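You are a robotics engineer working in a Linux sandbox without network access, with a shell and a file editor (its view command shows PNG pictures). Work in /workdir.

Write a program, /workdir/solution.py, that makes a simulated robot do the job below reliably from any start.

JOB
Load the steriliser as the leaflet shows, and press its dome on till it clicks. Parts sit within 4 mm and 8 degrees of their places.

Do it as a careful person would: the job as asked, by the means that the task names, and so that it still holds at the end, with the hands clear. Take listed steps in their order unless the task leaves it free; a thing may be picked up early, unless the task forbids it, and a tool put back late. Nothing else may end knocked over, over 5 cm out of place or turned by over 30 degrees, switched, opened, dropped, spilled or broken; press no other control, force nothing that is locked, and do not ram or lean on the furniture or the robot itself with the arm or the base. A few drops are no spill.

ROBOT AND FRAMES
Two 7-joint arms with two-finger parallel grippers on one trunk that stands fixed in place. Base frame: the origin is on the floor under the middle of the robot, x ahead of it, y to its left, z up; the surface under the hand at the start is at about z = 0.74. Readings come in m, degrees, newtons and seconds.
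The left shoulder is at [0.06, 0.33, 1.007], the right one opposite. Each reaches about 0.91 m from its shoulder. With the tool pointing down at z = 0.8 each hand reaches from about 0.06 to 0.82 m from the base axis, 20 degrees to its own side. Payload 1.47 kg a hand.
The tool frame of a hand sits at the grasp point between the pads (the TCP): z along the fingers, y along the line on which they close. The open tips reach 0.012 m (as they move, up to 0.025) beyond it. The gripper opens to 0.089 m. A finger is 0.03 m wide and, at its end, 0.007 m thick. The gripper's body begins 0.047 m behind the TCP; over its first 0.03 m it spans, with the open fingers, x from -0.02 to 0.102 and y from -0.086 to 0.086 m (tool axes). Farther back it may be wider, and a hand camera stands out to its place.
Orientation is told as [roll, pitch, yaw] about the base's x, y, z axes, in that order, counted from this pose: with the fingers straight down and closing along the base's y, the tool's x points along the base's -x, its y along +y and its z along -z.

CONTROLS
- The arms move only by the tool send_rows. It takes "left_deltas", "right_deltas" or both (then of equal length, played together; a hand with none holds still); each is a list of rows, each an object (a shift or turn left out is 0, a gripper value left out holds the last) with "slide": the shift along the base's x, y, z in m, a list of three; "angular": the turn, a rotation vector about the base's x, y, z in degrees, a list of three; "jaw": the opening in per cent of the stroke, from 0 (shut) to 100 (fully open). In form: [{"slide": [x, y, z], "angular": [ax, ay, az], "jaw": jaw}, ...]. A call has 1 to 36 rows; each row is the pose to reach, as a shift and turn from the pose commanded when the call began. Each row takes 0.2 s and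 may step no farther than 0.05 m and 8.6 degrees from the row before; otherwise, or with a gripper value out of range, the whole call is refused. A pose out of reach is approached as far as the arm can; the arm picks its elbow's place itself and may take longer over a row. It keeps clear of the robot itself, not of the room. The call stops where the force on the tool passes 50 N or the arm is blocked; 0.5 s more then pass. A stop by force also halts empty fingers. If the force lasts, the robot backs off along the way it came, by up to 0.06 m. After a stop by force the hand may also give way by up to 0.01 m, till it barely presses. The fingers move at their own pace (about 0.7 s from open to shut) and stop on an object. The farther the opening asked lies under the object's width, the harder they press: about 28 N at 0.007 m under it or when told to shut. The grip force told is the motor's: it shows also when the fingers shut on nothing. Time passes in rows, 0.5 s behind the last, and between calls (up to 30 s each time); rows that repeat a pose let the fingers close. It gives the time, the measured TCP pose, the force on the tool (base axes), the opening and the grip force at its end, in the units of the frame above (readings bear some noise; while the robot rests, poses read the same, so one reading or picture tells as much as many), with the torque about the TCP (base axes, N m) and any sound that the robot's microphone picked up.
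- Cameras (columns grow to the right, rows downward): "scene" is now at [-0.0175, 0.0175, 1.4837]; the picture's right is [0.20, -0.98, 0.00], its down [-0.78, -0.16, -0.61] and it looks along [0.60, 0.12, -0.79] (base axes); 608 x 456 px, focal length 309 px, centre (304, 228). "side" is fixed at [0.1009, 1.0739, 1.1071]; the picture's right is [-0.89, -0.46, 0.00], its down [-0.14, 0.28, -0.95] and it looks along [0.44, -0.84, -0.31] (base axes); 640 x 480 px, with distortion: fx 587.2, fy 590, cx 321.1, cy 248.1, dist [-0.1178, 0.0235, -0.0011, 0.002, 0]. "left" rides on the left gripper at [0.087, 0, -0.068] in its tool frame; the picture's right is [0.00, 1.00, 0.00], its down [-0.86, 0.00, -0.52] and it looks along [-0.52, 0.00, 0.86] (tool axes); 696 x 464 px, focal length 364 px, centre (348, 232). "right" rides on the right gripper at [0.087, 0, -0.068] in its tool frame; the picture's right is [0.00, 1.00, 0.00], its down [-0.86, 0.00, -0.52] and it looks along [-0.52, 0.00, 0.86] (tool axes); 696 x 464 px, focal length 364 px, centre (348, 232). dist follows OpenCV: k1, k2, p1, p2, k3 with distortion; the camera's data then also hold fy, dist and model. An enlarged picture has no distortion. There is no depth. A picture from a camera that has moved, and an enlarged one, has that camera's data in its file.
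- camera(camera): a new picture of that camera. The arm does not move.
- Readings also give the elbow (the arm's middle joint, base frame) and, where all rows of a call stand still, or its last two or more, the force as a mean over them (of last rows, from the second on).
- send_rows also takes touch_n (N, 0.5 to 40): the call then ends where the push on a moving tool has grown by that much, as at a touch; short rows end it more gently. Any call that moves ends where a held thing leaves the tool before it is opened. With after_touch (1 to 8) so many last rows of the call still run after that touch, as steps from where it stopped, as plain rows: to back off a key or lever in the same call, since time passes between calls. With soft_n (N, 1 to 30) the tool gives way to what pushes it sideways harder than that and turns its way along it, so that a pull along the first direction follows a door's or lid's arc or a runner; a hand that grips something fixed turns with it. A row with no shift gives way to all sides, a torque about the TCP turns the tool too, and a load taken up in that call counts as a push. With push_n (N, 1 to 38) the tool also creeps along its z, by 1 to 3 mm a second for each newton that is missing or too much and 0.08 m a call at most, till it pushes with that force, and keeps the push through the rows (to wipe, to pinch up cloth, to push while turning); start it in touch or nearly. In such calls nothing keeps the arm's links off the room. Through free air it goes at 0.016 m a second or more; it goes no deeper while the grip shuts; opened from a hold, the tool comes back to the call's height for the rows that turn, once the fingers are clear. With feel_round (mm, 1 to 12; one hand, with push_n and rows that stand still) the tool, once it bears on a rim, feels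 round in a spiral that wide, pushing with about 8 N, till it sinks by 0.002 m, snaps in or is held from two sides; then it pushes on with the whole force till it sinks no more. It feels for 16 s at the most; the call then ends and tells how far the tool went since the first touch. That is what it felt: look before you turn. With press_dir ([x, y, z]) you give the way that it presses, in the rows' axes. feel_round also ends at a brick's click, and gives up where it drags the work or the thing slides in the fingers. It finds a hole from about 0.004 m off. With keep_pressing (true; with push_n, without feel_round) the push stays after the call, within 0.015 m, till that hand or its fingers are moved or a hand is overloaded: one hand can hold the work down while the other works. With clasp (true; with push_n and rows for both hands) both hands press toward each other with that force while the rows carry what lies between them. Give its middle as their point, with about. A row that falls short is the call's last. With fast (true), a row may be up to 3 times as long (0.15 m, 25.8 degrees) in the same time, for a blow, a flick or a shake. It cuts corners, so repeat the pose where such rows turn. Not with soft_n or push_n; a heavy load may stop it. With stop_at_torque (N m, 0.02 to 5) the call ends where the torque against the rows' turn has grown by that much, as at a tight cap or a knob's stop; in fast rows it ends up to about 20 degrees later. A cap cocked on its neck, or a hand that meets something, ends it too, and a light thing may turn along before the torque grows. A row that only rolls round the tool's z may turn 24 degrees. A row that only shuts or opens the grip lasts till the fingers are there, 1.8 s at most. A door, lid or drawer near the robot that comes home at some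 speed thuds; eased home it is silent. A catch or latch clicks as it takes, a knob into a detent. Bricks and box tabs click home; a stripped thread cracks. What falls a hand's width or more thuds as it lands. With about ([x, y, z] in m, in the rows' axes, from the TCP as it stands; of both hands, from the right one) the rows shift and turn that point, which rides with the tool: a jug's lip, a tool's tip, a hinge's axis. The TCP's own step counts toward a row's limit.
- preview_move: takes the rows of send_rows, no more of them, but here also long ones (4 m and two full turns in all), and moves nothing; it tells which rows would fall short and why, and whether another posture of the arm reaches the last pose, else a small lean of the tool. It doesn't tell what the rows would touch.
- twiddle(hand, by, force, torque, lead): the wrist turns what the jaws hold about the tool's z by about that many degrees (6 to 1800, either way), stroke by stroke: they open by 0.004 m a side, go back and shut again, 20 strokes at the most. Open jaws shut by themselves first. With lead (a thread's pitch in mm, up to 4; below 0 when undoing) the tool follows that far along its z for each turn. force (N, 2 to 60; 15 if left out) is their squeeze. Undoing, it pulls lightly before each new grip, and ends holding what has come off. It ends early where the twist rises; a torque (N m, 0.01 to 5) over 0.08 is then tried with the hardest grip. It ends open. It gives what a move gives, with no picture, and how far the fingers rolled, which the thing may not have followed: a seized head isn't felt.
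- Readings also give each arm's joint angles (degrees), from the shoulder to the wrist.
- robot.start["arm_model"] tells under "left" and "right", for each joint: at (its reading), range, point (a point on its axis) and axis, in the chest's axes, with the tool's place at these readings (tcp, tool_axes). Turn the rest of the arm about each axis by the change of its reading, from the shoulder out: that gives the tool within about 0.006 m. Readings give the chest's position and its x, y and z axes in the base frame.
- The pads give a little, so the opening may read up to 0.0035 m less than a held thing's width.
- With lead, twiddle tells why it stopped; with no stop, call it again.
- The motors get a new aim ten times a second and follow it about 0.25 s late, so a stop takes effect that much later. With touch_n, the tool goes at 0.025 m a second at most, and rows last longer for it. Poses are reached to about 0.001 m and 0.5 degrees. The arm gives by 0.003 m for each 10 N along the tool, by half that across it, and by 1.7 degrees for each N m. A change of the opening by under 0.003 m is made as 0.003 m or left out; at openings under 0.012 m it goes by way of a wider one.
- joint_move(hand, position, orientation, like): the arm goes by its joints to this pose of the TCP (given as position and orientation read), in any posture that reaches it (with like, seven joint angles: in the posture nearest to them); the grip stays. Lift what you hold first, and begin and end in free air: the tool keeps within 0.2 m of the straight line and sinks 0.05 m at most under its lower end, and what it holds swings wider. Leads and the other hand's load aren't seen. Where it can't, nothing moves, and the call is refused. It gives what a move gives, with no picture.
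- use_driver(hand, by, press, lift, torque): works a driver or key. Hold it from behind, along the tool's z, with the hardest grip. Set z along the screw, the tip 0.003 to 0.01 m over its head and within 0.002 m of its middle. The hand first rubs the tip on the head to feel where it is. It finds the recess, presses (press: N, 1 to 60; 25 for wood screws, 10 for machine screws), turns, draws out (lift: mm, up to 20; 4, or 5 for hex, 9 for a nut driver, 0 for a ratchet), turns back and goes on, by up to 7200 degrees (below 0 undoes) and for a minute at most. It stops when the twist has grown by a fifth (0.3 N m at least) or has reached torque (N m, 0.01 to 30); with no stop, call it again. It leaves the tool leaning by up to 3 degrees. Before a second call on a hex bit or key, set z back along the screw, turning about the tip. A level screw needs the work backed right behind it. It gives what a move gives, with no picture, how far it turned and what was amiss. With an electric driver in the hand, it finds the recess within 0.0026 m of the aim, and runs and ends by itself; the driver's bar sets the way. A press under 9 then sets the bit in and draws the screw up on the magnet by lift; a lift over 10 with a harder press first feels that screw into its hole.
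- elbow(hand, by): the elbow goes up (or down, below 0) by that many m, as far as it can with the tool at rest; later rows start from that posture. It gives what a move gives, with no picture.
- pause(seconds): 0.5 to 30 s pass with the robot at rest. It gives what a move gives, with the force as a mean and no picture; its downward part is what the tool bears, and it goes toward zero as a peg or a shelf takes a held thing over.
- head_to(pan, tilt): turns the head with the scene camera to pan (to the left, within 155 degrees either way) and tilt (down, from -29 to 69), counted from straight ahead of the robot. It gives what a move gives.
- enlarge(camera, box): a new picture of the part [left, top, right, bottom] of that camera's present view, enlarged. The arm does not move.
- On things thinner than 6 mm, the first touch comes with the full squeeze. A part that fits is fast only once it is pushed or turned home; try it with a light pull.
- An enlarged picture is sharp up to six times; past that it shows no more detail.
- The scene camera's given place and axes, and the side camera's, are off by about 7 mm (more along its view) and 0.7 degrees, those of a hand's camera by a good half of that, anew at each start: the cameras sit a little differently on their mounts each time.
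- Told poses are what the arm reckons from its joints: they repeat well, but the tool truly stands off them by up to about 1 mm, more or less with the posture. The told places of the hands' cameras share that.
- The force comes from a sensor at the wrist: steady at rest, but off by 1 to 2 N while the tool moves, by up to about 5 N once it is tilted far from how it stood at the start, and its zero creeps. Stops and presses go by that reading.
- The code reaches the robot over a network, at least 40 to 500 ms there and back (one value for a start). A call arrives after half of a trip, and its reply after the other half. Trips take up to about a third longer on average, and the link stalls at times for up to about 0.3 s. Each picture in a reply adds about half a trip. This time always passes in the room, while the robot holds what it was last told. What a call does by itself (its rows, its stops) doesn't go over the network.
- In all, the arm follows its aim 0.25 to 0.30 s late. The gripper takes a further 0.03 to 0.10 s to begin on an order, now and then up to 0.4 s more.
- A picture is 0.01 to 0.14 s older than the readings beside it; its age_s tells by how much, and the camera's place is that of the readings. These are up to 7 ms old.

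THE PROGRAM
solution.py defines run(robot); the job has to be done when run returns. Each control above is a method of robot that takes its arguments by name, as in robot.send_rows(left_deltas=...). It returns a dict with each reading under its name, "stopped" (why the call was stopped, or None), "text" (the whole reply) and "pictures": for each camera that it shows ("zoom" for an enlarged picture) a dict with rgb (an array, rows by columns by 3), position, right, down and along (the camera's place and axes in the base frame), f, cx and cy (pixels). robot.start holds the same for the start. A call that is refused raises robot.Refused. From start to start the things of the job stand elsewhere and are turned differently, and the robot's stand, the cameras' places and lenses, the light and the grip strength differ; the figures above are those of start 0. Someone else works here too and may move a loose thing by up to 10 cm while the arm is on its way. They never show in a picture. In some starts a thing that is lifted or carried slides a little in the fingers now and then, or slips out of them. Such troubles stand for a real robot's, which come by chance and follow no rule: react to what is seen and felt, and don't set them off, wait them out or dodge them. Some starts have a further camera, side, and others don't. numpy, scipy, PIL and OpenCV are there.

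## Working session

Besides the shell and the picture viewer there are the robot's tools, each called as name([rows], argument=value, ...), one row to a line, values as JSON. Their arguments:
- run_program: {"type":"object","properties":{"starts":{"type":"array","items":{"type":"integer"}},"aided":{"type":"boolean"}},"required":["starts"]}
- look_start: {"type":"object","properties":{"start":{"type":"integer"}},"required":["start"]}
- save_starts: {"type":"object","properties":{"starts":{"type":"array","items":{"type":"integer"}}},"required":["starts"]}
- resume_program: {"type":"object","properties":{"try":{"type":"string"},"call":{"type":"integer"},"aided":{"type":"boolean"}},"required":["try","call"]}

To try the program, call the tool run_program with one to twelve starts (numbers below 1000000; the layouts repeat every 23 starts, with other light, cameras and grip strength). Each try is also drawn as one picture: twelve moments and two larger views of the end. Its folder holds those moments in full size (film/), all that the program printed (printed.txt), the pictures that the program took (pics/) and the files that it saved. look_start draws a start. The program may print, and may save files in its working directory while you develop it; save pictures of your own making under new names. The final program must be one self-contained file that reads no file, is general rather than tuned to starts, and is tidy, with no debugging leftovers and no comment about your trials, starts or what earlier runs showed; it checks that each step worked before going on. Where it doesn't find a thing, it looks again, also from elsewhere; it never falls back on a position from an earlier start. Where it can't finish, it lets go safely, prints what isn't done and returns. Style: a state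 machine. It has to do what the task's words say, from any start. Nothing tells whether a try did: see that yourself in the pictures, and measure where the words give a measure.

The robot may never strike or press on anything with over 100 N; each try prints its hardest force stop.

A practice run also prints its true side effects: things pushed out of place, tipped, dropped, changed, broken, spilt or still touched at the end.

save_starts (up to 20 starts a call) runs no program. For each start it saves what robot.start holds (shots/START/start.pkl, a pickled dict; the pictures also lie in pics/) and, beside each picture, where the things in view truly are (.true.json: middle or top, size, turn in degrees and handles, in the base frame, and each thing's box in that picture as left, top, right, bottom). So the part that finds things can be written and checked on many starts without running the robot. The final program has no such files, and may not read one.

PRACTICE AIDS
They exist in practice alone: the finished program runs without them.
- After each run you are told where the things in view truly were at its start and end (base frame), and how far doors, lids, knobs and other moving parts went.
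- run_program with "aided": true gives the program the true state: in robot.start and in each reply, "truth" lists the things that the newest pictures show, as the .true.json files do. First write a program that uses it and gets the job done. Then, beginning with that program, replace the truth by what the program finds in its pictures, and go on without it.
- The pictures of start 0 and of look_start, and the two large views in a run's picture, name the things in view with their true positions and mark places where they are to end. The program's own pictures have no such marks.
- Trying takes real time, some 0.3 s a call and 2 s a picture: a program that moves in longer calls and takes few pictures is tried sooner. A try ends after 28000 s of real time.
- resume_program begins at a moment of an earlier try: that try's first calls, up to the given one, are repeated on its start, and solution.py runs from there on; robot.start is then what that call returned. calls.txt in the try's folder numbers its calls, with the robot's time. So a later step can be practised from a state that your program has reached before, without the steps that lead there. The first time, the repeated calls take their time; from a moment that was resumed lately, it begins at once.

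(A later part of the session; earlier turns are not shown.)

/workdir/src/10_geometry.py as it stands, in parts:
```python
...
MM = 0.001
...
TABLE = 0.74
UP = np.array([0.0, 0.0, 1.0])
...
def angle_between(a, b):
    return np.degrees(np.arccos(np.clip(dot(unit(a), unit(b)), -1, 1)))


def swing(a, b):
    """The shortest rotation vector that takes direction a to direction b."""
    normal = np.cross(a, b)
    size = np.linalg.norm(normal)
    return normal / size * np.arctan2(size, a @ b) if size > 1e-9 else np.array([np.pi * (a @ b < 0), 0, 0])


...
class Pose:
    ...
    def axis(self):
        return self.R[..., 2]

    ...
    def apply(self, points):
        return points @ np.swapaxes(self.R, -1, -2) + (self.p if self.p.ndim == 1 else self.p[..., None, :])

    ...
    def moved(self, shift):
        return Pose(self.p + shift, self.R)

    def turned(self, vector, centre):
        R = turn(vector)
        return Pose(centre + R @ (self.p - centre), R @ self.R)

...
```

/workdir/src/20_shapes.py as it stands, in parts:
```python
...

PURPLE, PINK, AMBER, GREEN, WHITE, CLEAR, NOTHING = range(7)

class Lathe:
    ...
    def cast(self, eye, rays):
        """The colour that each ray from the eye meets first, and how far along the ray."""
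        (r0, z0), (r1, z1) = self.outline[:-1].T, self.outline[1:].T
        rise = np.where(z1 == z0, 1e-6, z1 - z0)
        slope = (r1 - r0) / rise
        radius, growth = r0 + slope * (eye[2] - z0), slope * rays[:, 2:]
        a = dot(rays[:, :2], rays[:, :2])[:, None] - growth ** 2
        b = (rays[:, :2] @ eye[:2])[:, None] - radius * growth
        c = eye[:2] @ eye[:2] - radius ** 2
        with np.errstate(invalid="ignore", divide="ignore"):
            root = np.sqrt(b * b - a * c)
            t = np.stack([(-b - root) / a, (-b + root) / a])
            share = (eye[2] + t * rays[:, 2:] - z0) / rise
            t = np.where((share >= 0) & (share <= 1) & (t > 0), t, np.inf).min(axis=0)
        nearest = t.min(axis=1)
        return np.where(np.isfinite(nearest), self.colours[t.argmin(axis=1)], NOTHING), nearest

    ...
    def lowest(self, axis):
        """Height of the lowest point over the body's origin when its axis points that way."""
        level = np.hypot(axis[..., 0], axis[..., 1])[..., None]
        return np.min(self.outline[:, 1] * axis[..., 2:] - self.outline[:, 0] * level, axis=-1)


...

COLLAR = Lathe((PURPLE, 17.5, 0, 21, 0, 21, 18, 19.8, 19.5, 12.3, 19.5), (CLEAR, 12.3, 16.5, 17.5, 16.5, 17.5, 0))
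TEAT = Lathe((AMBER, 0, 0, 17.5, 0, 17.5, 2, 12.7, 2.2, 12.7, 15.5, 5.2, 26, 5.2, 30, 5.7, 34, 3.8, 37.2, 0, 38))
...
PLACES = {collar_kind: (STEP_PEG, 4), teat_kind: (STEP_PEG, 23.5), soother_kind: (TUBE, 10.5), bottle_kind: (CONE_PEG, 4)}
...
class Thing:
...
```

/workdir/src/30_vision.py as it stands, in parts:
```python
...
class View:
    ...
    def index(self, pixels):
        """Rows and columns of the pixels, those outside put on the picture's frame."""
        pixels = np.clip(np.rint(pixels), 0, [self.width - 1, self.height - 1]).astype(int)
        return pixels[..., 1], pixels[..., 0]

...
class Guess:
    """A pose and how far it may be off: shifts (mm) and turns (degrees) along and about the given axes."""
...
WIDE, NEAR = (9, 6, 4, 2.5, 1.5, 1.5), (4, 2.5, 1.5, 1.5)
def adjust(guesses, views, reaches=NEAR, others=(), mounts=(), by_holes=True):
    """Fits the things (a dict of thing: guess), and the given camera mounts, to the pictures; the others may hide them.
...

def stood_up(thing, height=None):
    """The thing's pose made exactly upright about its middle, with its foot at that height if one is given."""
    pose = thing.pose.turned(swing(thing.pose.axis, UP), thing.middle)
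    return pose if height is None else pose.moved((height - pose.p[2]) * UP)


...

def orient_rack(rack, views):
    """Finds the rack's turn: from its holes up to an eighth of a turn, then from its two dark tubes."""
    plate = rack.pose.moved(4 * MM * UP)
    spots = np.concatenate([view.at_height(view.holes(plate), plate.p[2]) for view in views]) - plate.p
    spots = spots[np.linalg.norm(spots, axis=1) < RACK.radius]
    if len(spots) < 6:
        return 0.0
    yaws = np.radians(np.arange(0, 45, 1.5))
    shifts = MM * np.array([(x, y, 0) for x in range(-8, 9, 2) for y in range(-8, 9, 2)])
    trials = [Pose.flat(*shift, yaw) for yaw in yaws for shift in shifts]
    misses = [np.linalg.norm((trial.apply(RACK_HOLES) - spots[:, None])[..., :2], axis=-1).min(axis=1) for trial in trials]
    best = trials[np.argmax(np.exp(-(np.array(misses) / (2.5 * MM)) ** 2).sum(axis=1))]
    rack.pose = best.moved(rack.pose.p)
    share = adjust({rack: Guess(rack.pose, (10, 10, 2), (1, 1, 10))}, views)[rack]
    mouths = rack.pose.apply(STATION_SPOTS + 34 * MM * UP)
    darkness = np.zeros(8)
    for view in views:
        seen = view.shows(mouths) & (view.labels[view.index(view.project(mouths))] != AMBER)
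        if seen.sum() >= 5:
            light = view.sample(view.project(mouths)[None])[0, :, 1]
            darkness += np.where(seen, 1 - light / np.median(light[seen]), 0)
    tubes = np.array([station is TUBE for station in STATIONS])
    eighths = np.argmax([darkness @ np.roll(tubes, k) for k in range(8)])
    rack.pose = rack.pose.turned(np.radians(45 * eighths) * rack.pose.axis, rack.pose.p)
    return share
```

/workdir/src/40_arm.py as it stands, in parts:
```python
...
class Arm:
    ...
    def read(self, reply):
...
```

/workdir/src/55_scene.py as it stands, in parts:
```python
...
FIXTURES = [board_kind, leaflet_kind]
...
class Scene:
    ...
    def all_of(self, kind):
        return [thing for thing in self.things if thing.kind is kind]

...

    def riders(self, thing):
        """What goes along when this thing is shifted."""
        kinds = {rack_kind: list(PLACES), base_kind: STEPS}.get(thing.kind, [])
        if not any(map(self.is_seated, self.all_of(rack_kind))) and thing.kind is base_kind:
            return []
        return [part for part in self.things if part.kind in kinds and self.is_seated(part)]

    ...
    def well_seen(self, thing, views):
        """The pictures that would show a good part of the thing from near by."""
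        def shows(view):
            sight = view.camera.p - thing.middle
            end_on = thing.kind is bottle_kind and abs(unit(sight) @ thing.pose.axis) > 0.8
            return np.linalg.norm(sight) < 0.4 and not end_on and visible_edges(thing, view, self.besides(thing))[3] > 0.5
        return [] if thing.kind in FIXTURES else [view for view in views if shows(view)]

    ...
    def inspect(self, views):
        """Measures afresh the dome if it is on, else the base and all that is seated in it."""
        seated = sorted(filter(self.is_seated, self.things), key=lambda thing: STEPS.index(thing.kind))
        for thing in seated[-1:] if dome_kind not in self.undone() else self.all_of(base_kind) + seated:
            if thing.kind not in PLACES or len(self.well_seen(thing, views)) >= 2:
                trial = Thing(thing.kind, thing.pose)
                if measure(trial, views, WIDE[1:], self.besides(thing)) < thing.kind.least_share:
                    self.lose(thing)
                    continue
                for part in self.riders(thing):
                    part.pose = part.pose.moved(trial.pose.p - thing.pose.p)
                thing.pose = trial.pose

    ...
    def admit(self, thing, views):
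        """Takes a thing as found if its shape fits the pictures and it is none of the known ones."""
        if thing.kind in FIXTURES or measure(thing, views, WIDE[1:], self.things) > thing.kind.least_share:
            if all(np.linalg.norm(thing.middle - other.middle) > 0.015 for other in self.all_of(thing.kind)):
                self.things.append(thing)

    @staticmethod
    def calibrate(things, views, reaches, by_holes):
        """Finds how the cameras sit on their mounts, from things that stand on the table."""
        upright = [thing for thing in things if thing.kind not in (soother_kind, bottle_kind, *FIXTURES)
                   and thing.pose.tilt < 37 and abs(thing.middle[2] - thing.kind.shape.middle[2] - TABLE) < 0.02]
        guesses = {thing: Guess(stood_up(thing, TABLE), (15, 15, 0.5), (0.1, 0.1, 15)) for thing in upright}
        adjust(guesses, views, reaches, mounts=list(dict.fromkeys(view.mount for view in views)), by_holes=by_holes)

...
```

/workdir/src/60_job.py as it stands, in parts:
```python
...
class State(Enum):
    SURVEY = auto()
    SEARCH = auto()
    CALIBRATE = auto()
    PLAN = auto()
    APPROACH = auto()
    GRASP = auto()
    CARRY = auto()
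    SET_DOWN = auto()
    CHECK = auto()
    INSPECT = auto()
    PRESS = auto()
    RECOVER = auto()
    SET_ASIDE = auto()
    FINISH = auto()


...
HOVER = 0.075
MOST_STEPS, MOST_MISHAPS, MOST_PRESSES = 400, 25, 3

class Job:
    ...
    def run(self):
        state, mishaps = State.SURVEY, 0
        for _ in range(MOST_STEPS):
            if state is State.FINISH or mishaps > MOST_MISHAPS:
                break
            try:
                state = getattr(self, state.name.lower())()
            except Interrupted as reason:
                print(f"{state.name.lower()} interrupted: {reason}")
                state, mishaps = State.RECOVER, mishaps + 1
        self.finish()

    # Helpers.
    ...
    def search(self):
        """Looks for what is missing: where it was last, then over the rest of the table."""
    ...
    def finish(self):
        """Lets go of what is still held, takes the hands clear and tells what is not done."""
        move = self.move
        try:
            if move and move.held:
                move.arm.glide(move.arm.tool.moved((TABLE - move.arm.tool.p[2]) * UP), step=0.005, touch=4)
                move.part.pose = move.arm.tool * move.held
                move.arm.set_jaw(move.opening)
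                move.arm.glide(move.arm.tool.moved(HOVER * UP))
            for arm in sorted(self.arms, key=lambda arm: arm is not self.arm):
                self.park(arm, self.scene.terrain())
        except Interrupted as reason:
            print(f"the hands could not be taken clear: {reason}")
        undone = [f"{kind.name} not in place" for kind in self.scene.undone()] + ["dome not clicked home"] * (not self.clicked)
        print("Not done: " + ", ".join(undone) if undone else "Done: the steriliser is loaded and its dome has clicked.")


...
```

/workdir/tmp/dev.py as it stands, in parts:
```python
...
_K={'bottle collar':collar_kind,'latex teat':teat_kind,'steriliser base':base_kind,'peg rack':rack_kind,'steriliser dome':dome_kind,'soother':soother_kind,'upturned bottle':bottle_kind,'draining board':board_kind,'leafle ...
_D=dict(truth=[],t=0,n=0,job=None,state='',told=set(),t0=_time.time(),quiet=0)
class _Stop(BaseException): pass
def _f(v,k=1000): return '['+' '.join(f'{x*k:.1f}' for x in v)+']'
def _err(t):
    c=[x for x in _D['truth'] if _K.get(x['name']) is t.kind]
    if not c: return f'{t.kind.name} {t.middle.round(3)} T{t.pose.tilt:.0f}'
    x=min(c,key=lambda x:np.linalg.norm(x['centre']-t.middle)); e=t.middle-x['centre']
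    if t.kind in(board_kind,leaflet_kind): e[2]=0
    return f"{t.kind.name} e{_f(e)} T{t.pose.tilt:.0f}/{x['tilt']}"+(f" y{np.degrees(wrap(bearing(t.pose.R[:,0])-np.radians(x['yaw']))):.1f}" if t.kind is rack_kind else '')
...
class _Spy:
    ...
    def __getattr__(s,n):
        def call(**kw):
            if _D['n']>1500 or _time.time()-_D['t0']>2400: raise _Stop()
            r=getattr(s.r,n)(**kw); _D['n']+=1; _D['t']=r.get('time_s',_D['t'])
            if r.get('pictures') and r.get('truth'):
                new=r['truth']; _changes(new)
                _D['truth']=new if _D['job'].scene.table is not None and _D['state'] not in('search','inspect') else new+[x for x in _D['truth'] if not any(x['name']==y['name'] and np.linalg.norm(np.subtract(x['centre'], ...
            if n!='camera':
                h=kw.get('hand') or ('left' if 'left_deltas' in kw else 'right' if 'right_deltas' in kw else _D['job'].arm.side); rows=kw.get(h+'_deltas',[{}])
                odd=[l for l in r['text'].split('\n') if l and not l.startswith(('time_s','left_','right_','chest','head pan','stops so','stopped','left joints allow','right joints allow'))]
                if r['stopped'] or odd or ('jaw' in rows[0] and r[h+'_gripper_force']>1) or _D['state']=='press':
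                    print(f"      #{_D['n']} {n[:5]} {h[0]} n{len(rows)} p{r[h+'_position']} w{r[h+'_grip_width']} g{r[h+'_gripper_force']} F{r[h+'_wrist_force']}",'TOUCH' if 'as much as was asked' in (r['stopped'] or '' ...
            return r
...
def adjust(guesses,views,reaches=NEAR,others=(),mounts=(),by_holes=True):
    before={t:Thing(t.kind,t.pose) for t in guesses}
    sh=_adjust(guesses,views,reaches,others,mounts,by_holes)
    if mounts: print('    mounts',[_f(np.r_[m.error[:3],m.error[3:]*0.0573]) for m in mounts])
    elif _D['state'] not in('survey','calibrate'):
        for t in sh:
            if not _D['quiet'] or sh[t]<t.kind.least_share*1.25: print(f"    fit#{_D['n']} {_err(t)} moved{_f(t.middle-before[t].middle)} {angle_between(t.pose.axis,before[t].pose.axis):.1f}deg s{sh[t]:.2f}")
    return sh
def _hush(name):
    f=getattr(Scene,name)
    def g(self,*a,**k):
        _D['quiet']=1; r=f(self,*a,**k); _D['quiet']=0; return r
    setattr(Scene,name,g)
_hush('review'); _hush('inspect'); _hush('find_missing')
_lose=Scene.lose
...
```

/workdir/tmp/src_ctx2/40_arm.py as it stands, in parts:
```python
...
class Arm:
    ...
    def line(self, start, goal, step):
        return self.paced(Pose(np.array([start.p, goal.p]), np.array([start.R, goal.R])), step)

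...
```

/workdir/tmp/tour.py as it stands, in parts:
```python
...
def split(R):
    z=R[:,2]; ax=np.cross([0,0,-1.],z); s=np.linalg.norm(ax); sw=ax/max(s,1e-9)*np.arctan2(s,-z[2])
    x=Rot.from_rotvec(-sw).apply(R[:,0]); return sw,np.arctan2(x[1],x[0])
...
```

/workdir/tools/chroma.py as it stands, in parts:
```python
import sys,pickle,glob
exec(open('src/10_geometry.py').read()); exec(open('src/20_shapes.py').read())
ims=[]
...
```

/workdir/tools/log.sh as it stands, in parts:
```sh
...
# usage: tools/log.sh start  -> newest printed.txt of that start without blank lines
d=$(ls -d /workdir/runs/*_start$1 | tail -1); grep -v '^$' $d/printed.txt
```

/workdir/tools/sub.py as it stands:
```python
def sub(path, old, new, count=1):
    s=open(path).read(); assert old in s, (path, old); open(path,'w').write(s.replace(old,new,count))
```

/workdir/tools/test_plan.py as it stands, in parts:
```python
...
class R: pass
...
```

```bash
cd /workdir && cat > tmp/e1.py <<'EOF'
import sys; sys.path.insert(0,'tools')
from sub import sub
f='src/20_shapes.py'
sub(f,"PURPLE, PINK, AMBER, GREEN, WHITE, CLEAR, NOTHING = range(7)","# A collar's lining shows purple through its open end, and is too dark to tell through the hole in its top.\nPURPLE, PINK, AMBER, GREEN, WHITE, CLEAR, LINING, NOTHING = range(8)")
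sub(f,"""        return np.where(np.isfinite(nearest), self.colours[t.argmin(axis=1)], NOTHING), nearest""",
"""        colours = np.where(self.colours == LINING, PURPLE if eye[2] < 0 else CLEAR, self.colours)
        return np.where(np.isfinite(nearest), colours[t.argmin(axis=1)], NOTHING), nearest""")
sub(f,"(CLEAR, 12.3, 16.5, 17.5, 16.5, 17.5, 0))","(LINING, 12.3, 16.5, 17.5, 16.5, 17.5, 0))")
f='src/30_vision.py'
s=open(f).read()
a=s.index("def stood_up("); b=s.index("def orient_rack(")
s=s[:a]+'''def stood_up(thing, on_table=False):
    """The thing's pose with its axis made exactly vertical about its middle, and put on the table if that is asked."""
    pose = thing.pose.turned(swing(thing.pose.axis, np.sign(thing.pose.axis[2]) * UP), thing.middle)
    return pose.moved((TABLE - pose.p[2] - thing.kind.shape.lowest(pose.axis)) * UP) if on_table else pose


def measure(thing, views, reaches=NEAR, others=()):
    """Fits a thing at rest; one that stands nearly upright is taken to stand exactly so if that fits about as well."""
    first = Thing(thing.kind, thing.pose)
    share = adjust({thing: Guess(thing.pose, (10, 10, 6), (15, 15, 15))}, views, reaches, others)[thing]
    for start in (thing, first):
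        if 90 - abs(start.pose.tilt - 90) < (6 if thing.kind is bottle_kind else 10):
            upright = Thing(thing.kind, stood_up(start))
            on_table = np.linalg.norm(stood_up(start, on_table=True).p - upright.pose.p) < 3.5 * MM
            guess = Guess(stood_up(start, on_table), (10, 10, 0.4 if on_table else 6), (0.1, 0.1, 15))
            upright_share = adjust({upright: guess}, views, NEAR, others)[upright]
            if upright_share > 0.85 * share:
                thing.pose = upright.pose
                return upright_share
    return share


'''+s[b:]
open(f,'w').write(s)
f='src/55_scene.py'
sub(f,"Guess(stood_up(thing, TABLE), (15","Guess(stood_up(thing, on_table=True), (15")
sub(f,"""            if thing.kind not in PLACES or len(self.well_seen(thing, views)) >= 2:
                trial""","""            if thing.kind not in PLACES or len(self.well_seen(thing, views)) >= 2 and not self.bears_teat(thing):
                trial""")
sub(f,"""    def riders(self, thing):""","""    def bears_teat(self, thing):
        return thing.kind is collar_kind and any(
            np.linalg.norm(teat.pose.p - thing.pose.apply(COLLAR.height * UP)) < 6 * MM for teat in self.all_of(teat_kind))

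    def riders(self, thing):""")
sub(f,"""        if thing.kind in FIXTURES or measure(thing, views, WIDE[1:], self.things) > thing.kind.least_share:
            if all(np.linalg.norm(thing.middle - other.middle) > 0.015 for other in self.all_of(thing.kind)):
                self.things.append(thing)
""","""        trials = [thing]
        if thing.kind is collar_kind:
            trials.append(Thing(collar_kind, thing.pose.turned(np.pi * thing.pose.R[:, 1], thing.middle)))
        shares = [1 if thing.kind in FIXTURES else measure(trial, views, WIDE[1:], self.things) for trial in trials]
        thing = trials[np.argmax(shares)]
        if max(shares) > thing.kind.least_share:
            if all(np.linalg.norm(thing.middle - other.middle) > 0.015 for other in self.all_of(thing.kind)):
                self.things.append(thing)
""")
f='src/60_job.py'
sub(f,"""        state, mishaps = State.SURVEY, 0
        for _ in range(MOST_STEPS):
            if state is State.FINISH or mishaps > MOST_MISHAPS:
                break
            try:
                state = getattr(self, state.name.lower())()
            except Interrupted as reason:
                print(f"{state.name.lower()} interrupted: {reason}")
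                state, mishaps = State.RECOVER, mishaps + 1
        self.finish()
""","""        state, mishaps = State.SURVEY, 0
        for steps in range(2 * MOST_STEPS):
            if state is State.FINISH or state is State.PLAN and (steps > MOST_STEPS or mishaps > MOST_MISHAPS):
                break
            try:
                state = getattr(self, state.name.lower())()
            except Interrupted as reason:
                print(f"{state.name.lower()} interrupted: {reason}")
                state, mishaps = State.RECOVER if mishaps < 2 * MOST_MISHAPS else State.FINISH, mishaps + 1
        self.finish()
""")
sub(f,"MOST_STEPS, MOST_MISHAPS, MOST_PRESSES = 400, 25, 3","MOST_STEPS, MOST_MISHAPS, MOST_PRESSES = 300, 20, 3")
f='tmp/dev.py'
sub(f,"if _D['n']>1500 or _time.time()-_D['t0']>2400: raise _Stop()","if _D['n']>900 or _D['t']>1700 or _time.time()-_D['t0']>4000: raise _Stop()")
sub(f,"""_hush('review')""","""_mh=Job.measure_held
def _m(self,view):
    _D['quiet']=2; m=self.move; h=m.held
    try: _mh(self,view)
    finally:
        _D['quiet']=0; t=Thing(m.part.kind,view.tool*m.held); o=Thing(m.part.kind,view.tool*h)
        print(f"    held#{_D['n']} {_err(t)} moved{_f(t.middle-o.middle)} {angle_between(t.pose.axis,o.pose.axis):.1f}deg s{max(_D['sh']+[0]):.2f} n{len(_D['sh'])}"); _D['sh']=[]
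Job.measure_held=_m
_hush('review')""")
sub(f,"""    elif _D['state'] not in('survey','calibrate'):""","""    elif _D['quiet']==2: _D['sh']+=list(sh.values())
    elif _D['state'] not in('survey','calibrate'):""")
sub(f,"quiet=0)","quiet=0,sh=[])")
sub(f," or _D['state']=='press':"," or _D['state']=='press' and 'heard' in r['text']:")
EOF
python3 tmp/e1.py && ./build.sh tmp/dev.py
cat > tools/line.py <<'EOF'
"""one condensed line of events per try: tools/line.py RUNNO [starts]"""
import sys,glob,re
run=sys.argv[1]
for d in sorted(glob.glob(f'/workdir/runs/{int(run):03d}_start*'),key=lambda d:int(d.split('start')[1])):
    s=d.split('start')[1]
    if sys.argv[2:] and s not in sys.argv[2:]: continue
    out=[]
    for l in open(d+'/printed.txt'):
        l=l.strip()
        if m:=re.match(r'MOVE #(\d+) t\d+ (\w)\w+ (\w+) at .*?\] T(\d+) -> .*?\] T(\d+)( RELAY)? merit (\S+)',l):
            n,a,k,t0,t1,rel,mer=m.groups(); k={'rack':'R','dome':'D'}.get(k,k[0])
            out.append(k+(t0 if int(t0)>3 else '')+('>'+t1 if rel else '')+("'" if a=='r' else '')+(f'({float(mer):.0f})' if float(mer)<-19 else ''))
            last=n
        elif m:=re.match(r'(\w+) interrupted: (.*)',l): out.append(f'!{m[1]}@{seen}:'+m[2].replace('the ','')[:32]+'!')
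        elif m:=re.match(r'LOST (\w+)',l): out.append('L'+m[1][:2])
        elif l.startswith('FOUND') and 'MISSING []' not in l: out.append('M'+''.join(x[:2] for x in re.findall(r"'(\w+)'",l.split('MISSING')[1])))
        elif l.startswith('SET_ASIDE'): out.append('ASIDE')
        elif l.startswith('PRESS'): out.append('P')
        elif l.startswith(('END','WATCH','Done','Not done')) or 'Error' in l: out.append('| '+l.replace('Done: the steriliser is loaded and its dome has clicked.','DONE').replace(' not in place','')[:70])
        if 'heard' in l: out.append('~'+l.split('heard:')[1].split()[0].strip(','))
        if 'leant' in l and 'interrupted' not in l: out.append('~LEANT')
        if m:=re.search(r'#(\d+)',l): seen=m[1]
    print(s+':',' '.join(out))
EOF
python3 tools/line.py 15 2
```

```text
2: R c !grasp@62:fingers did not close on part! Lco c c c t t !grasp@188:stopped in row 4 (left hand): he! Lte t !grasp@213:stopped in row 2 (left hand): he! t' Lco s40 s58' Lco b Lbo b Lbo b D' P ~snap | DONE | END 479 911.7 cpu 93 real 894
```

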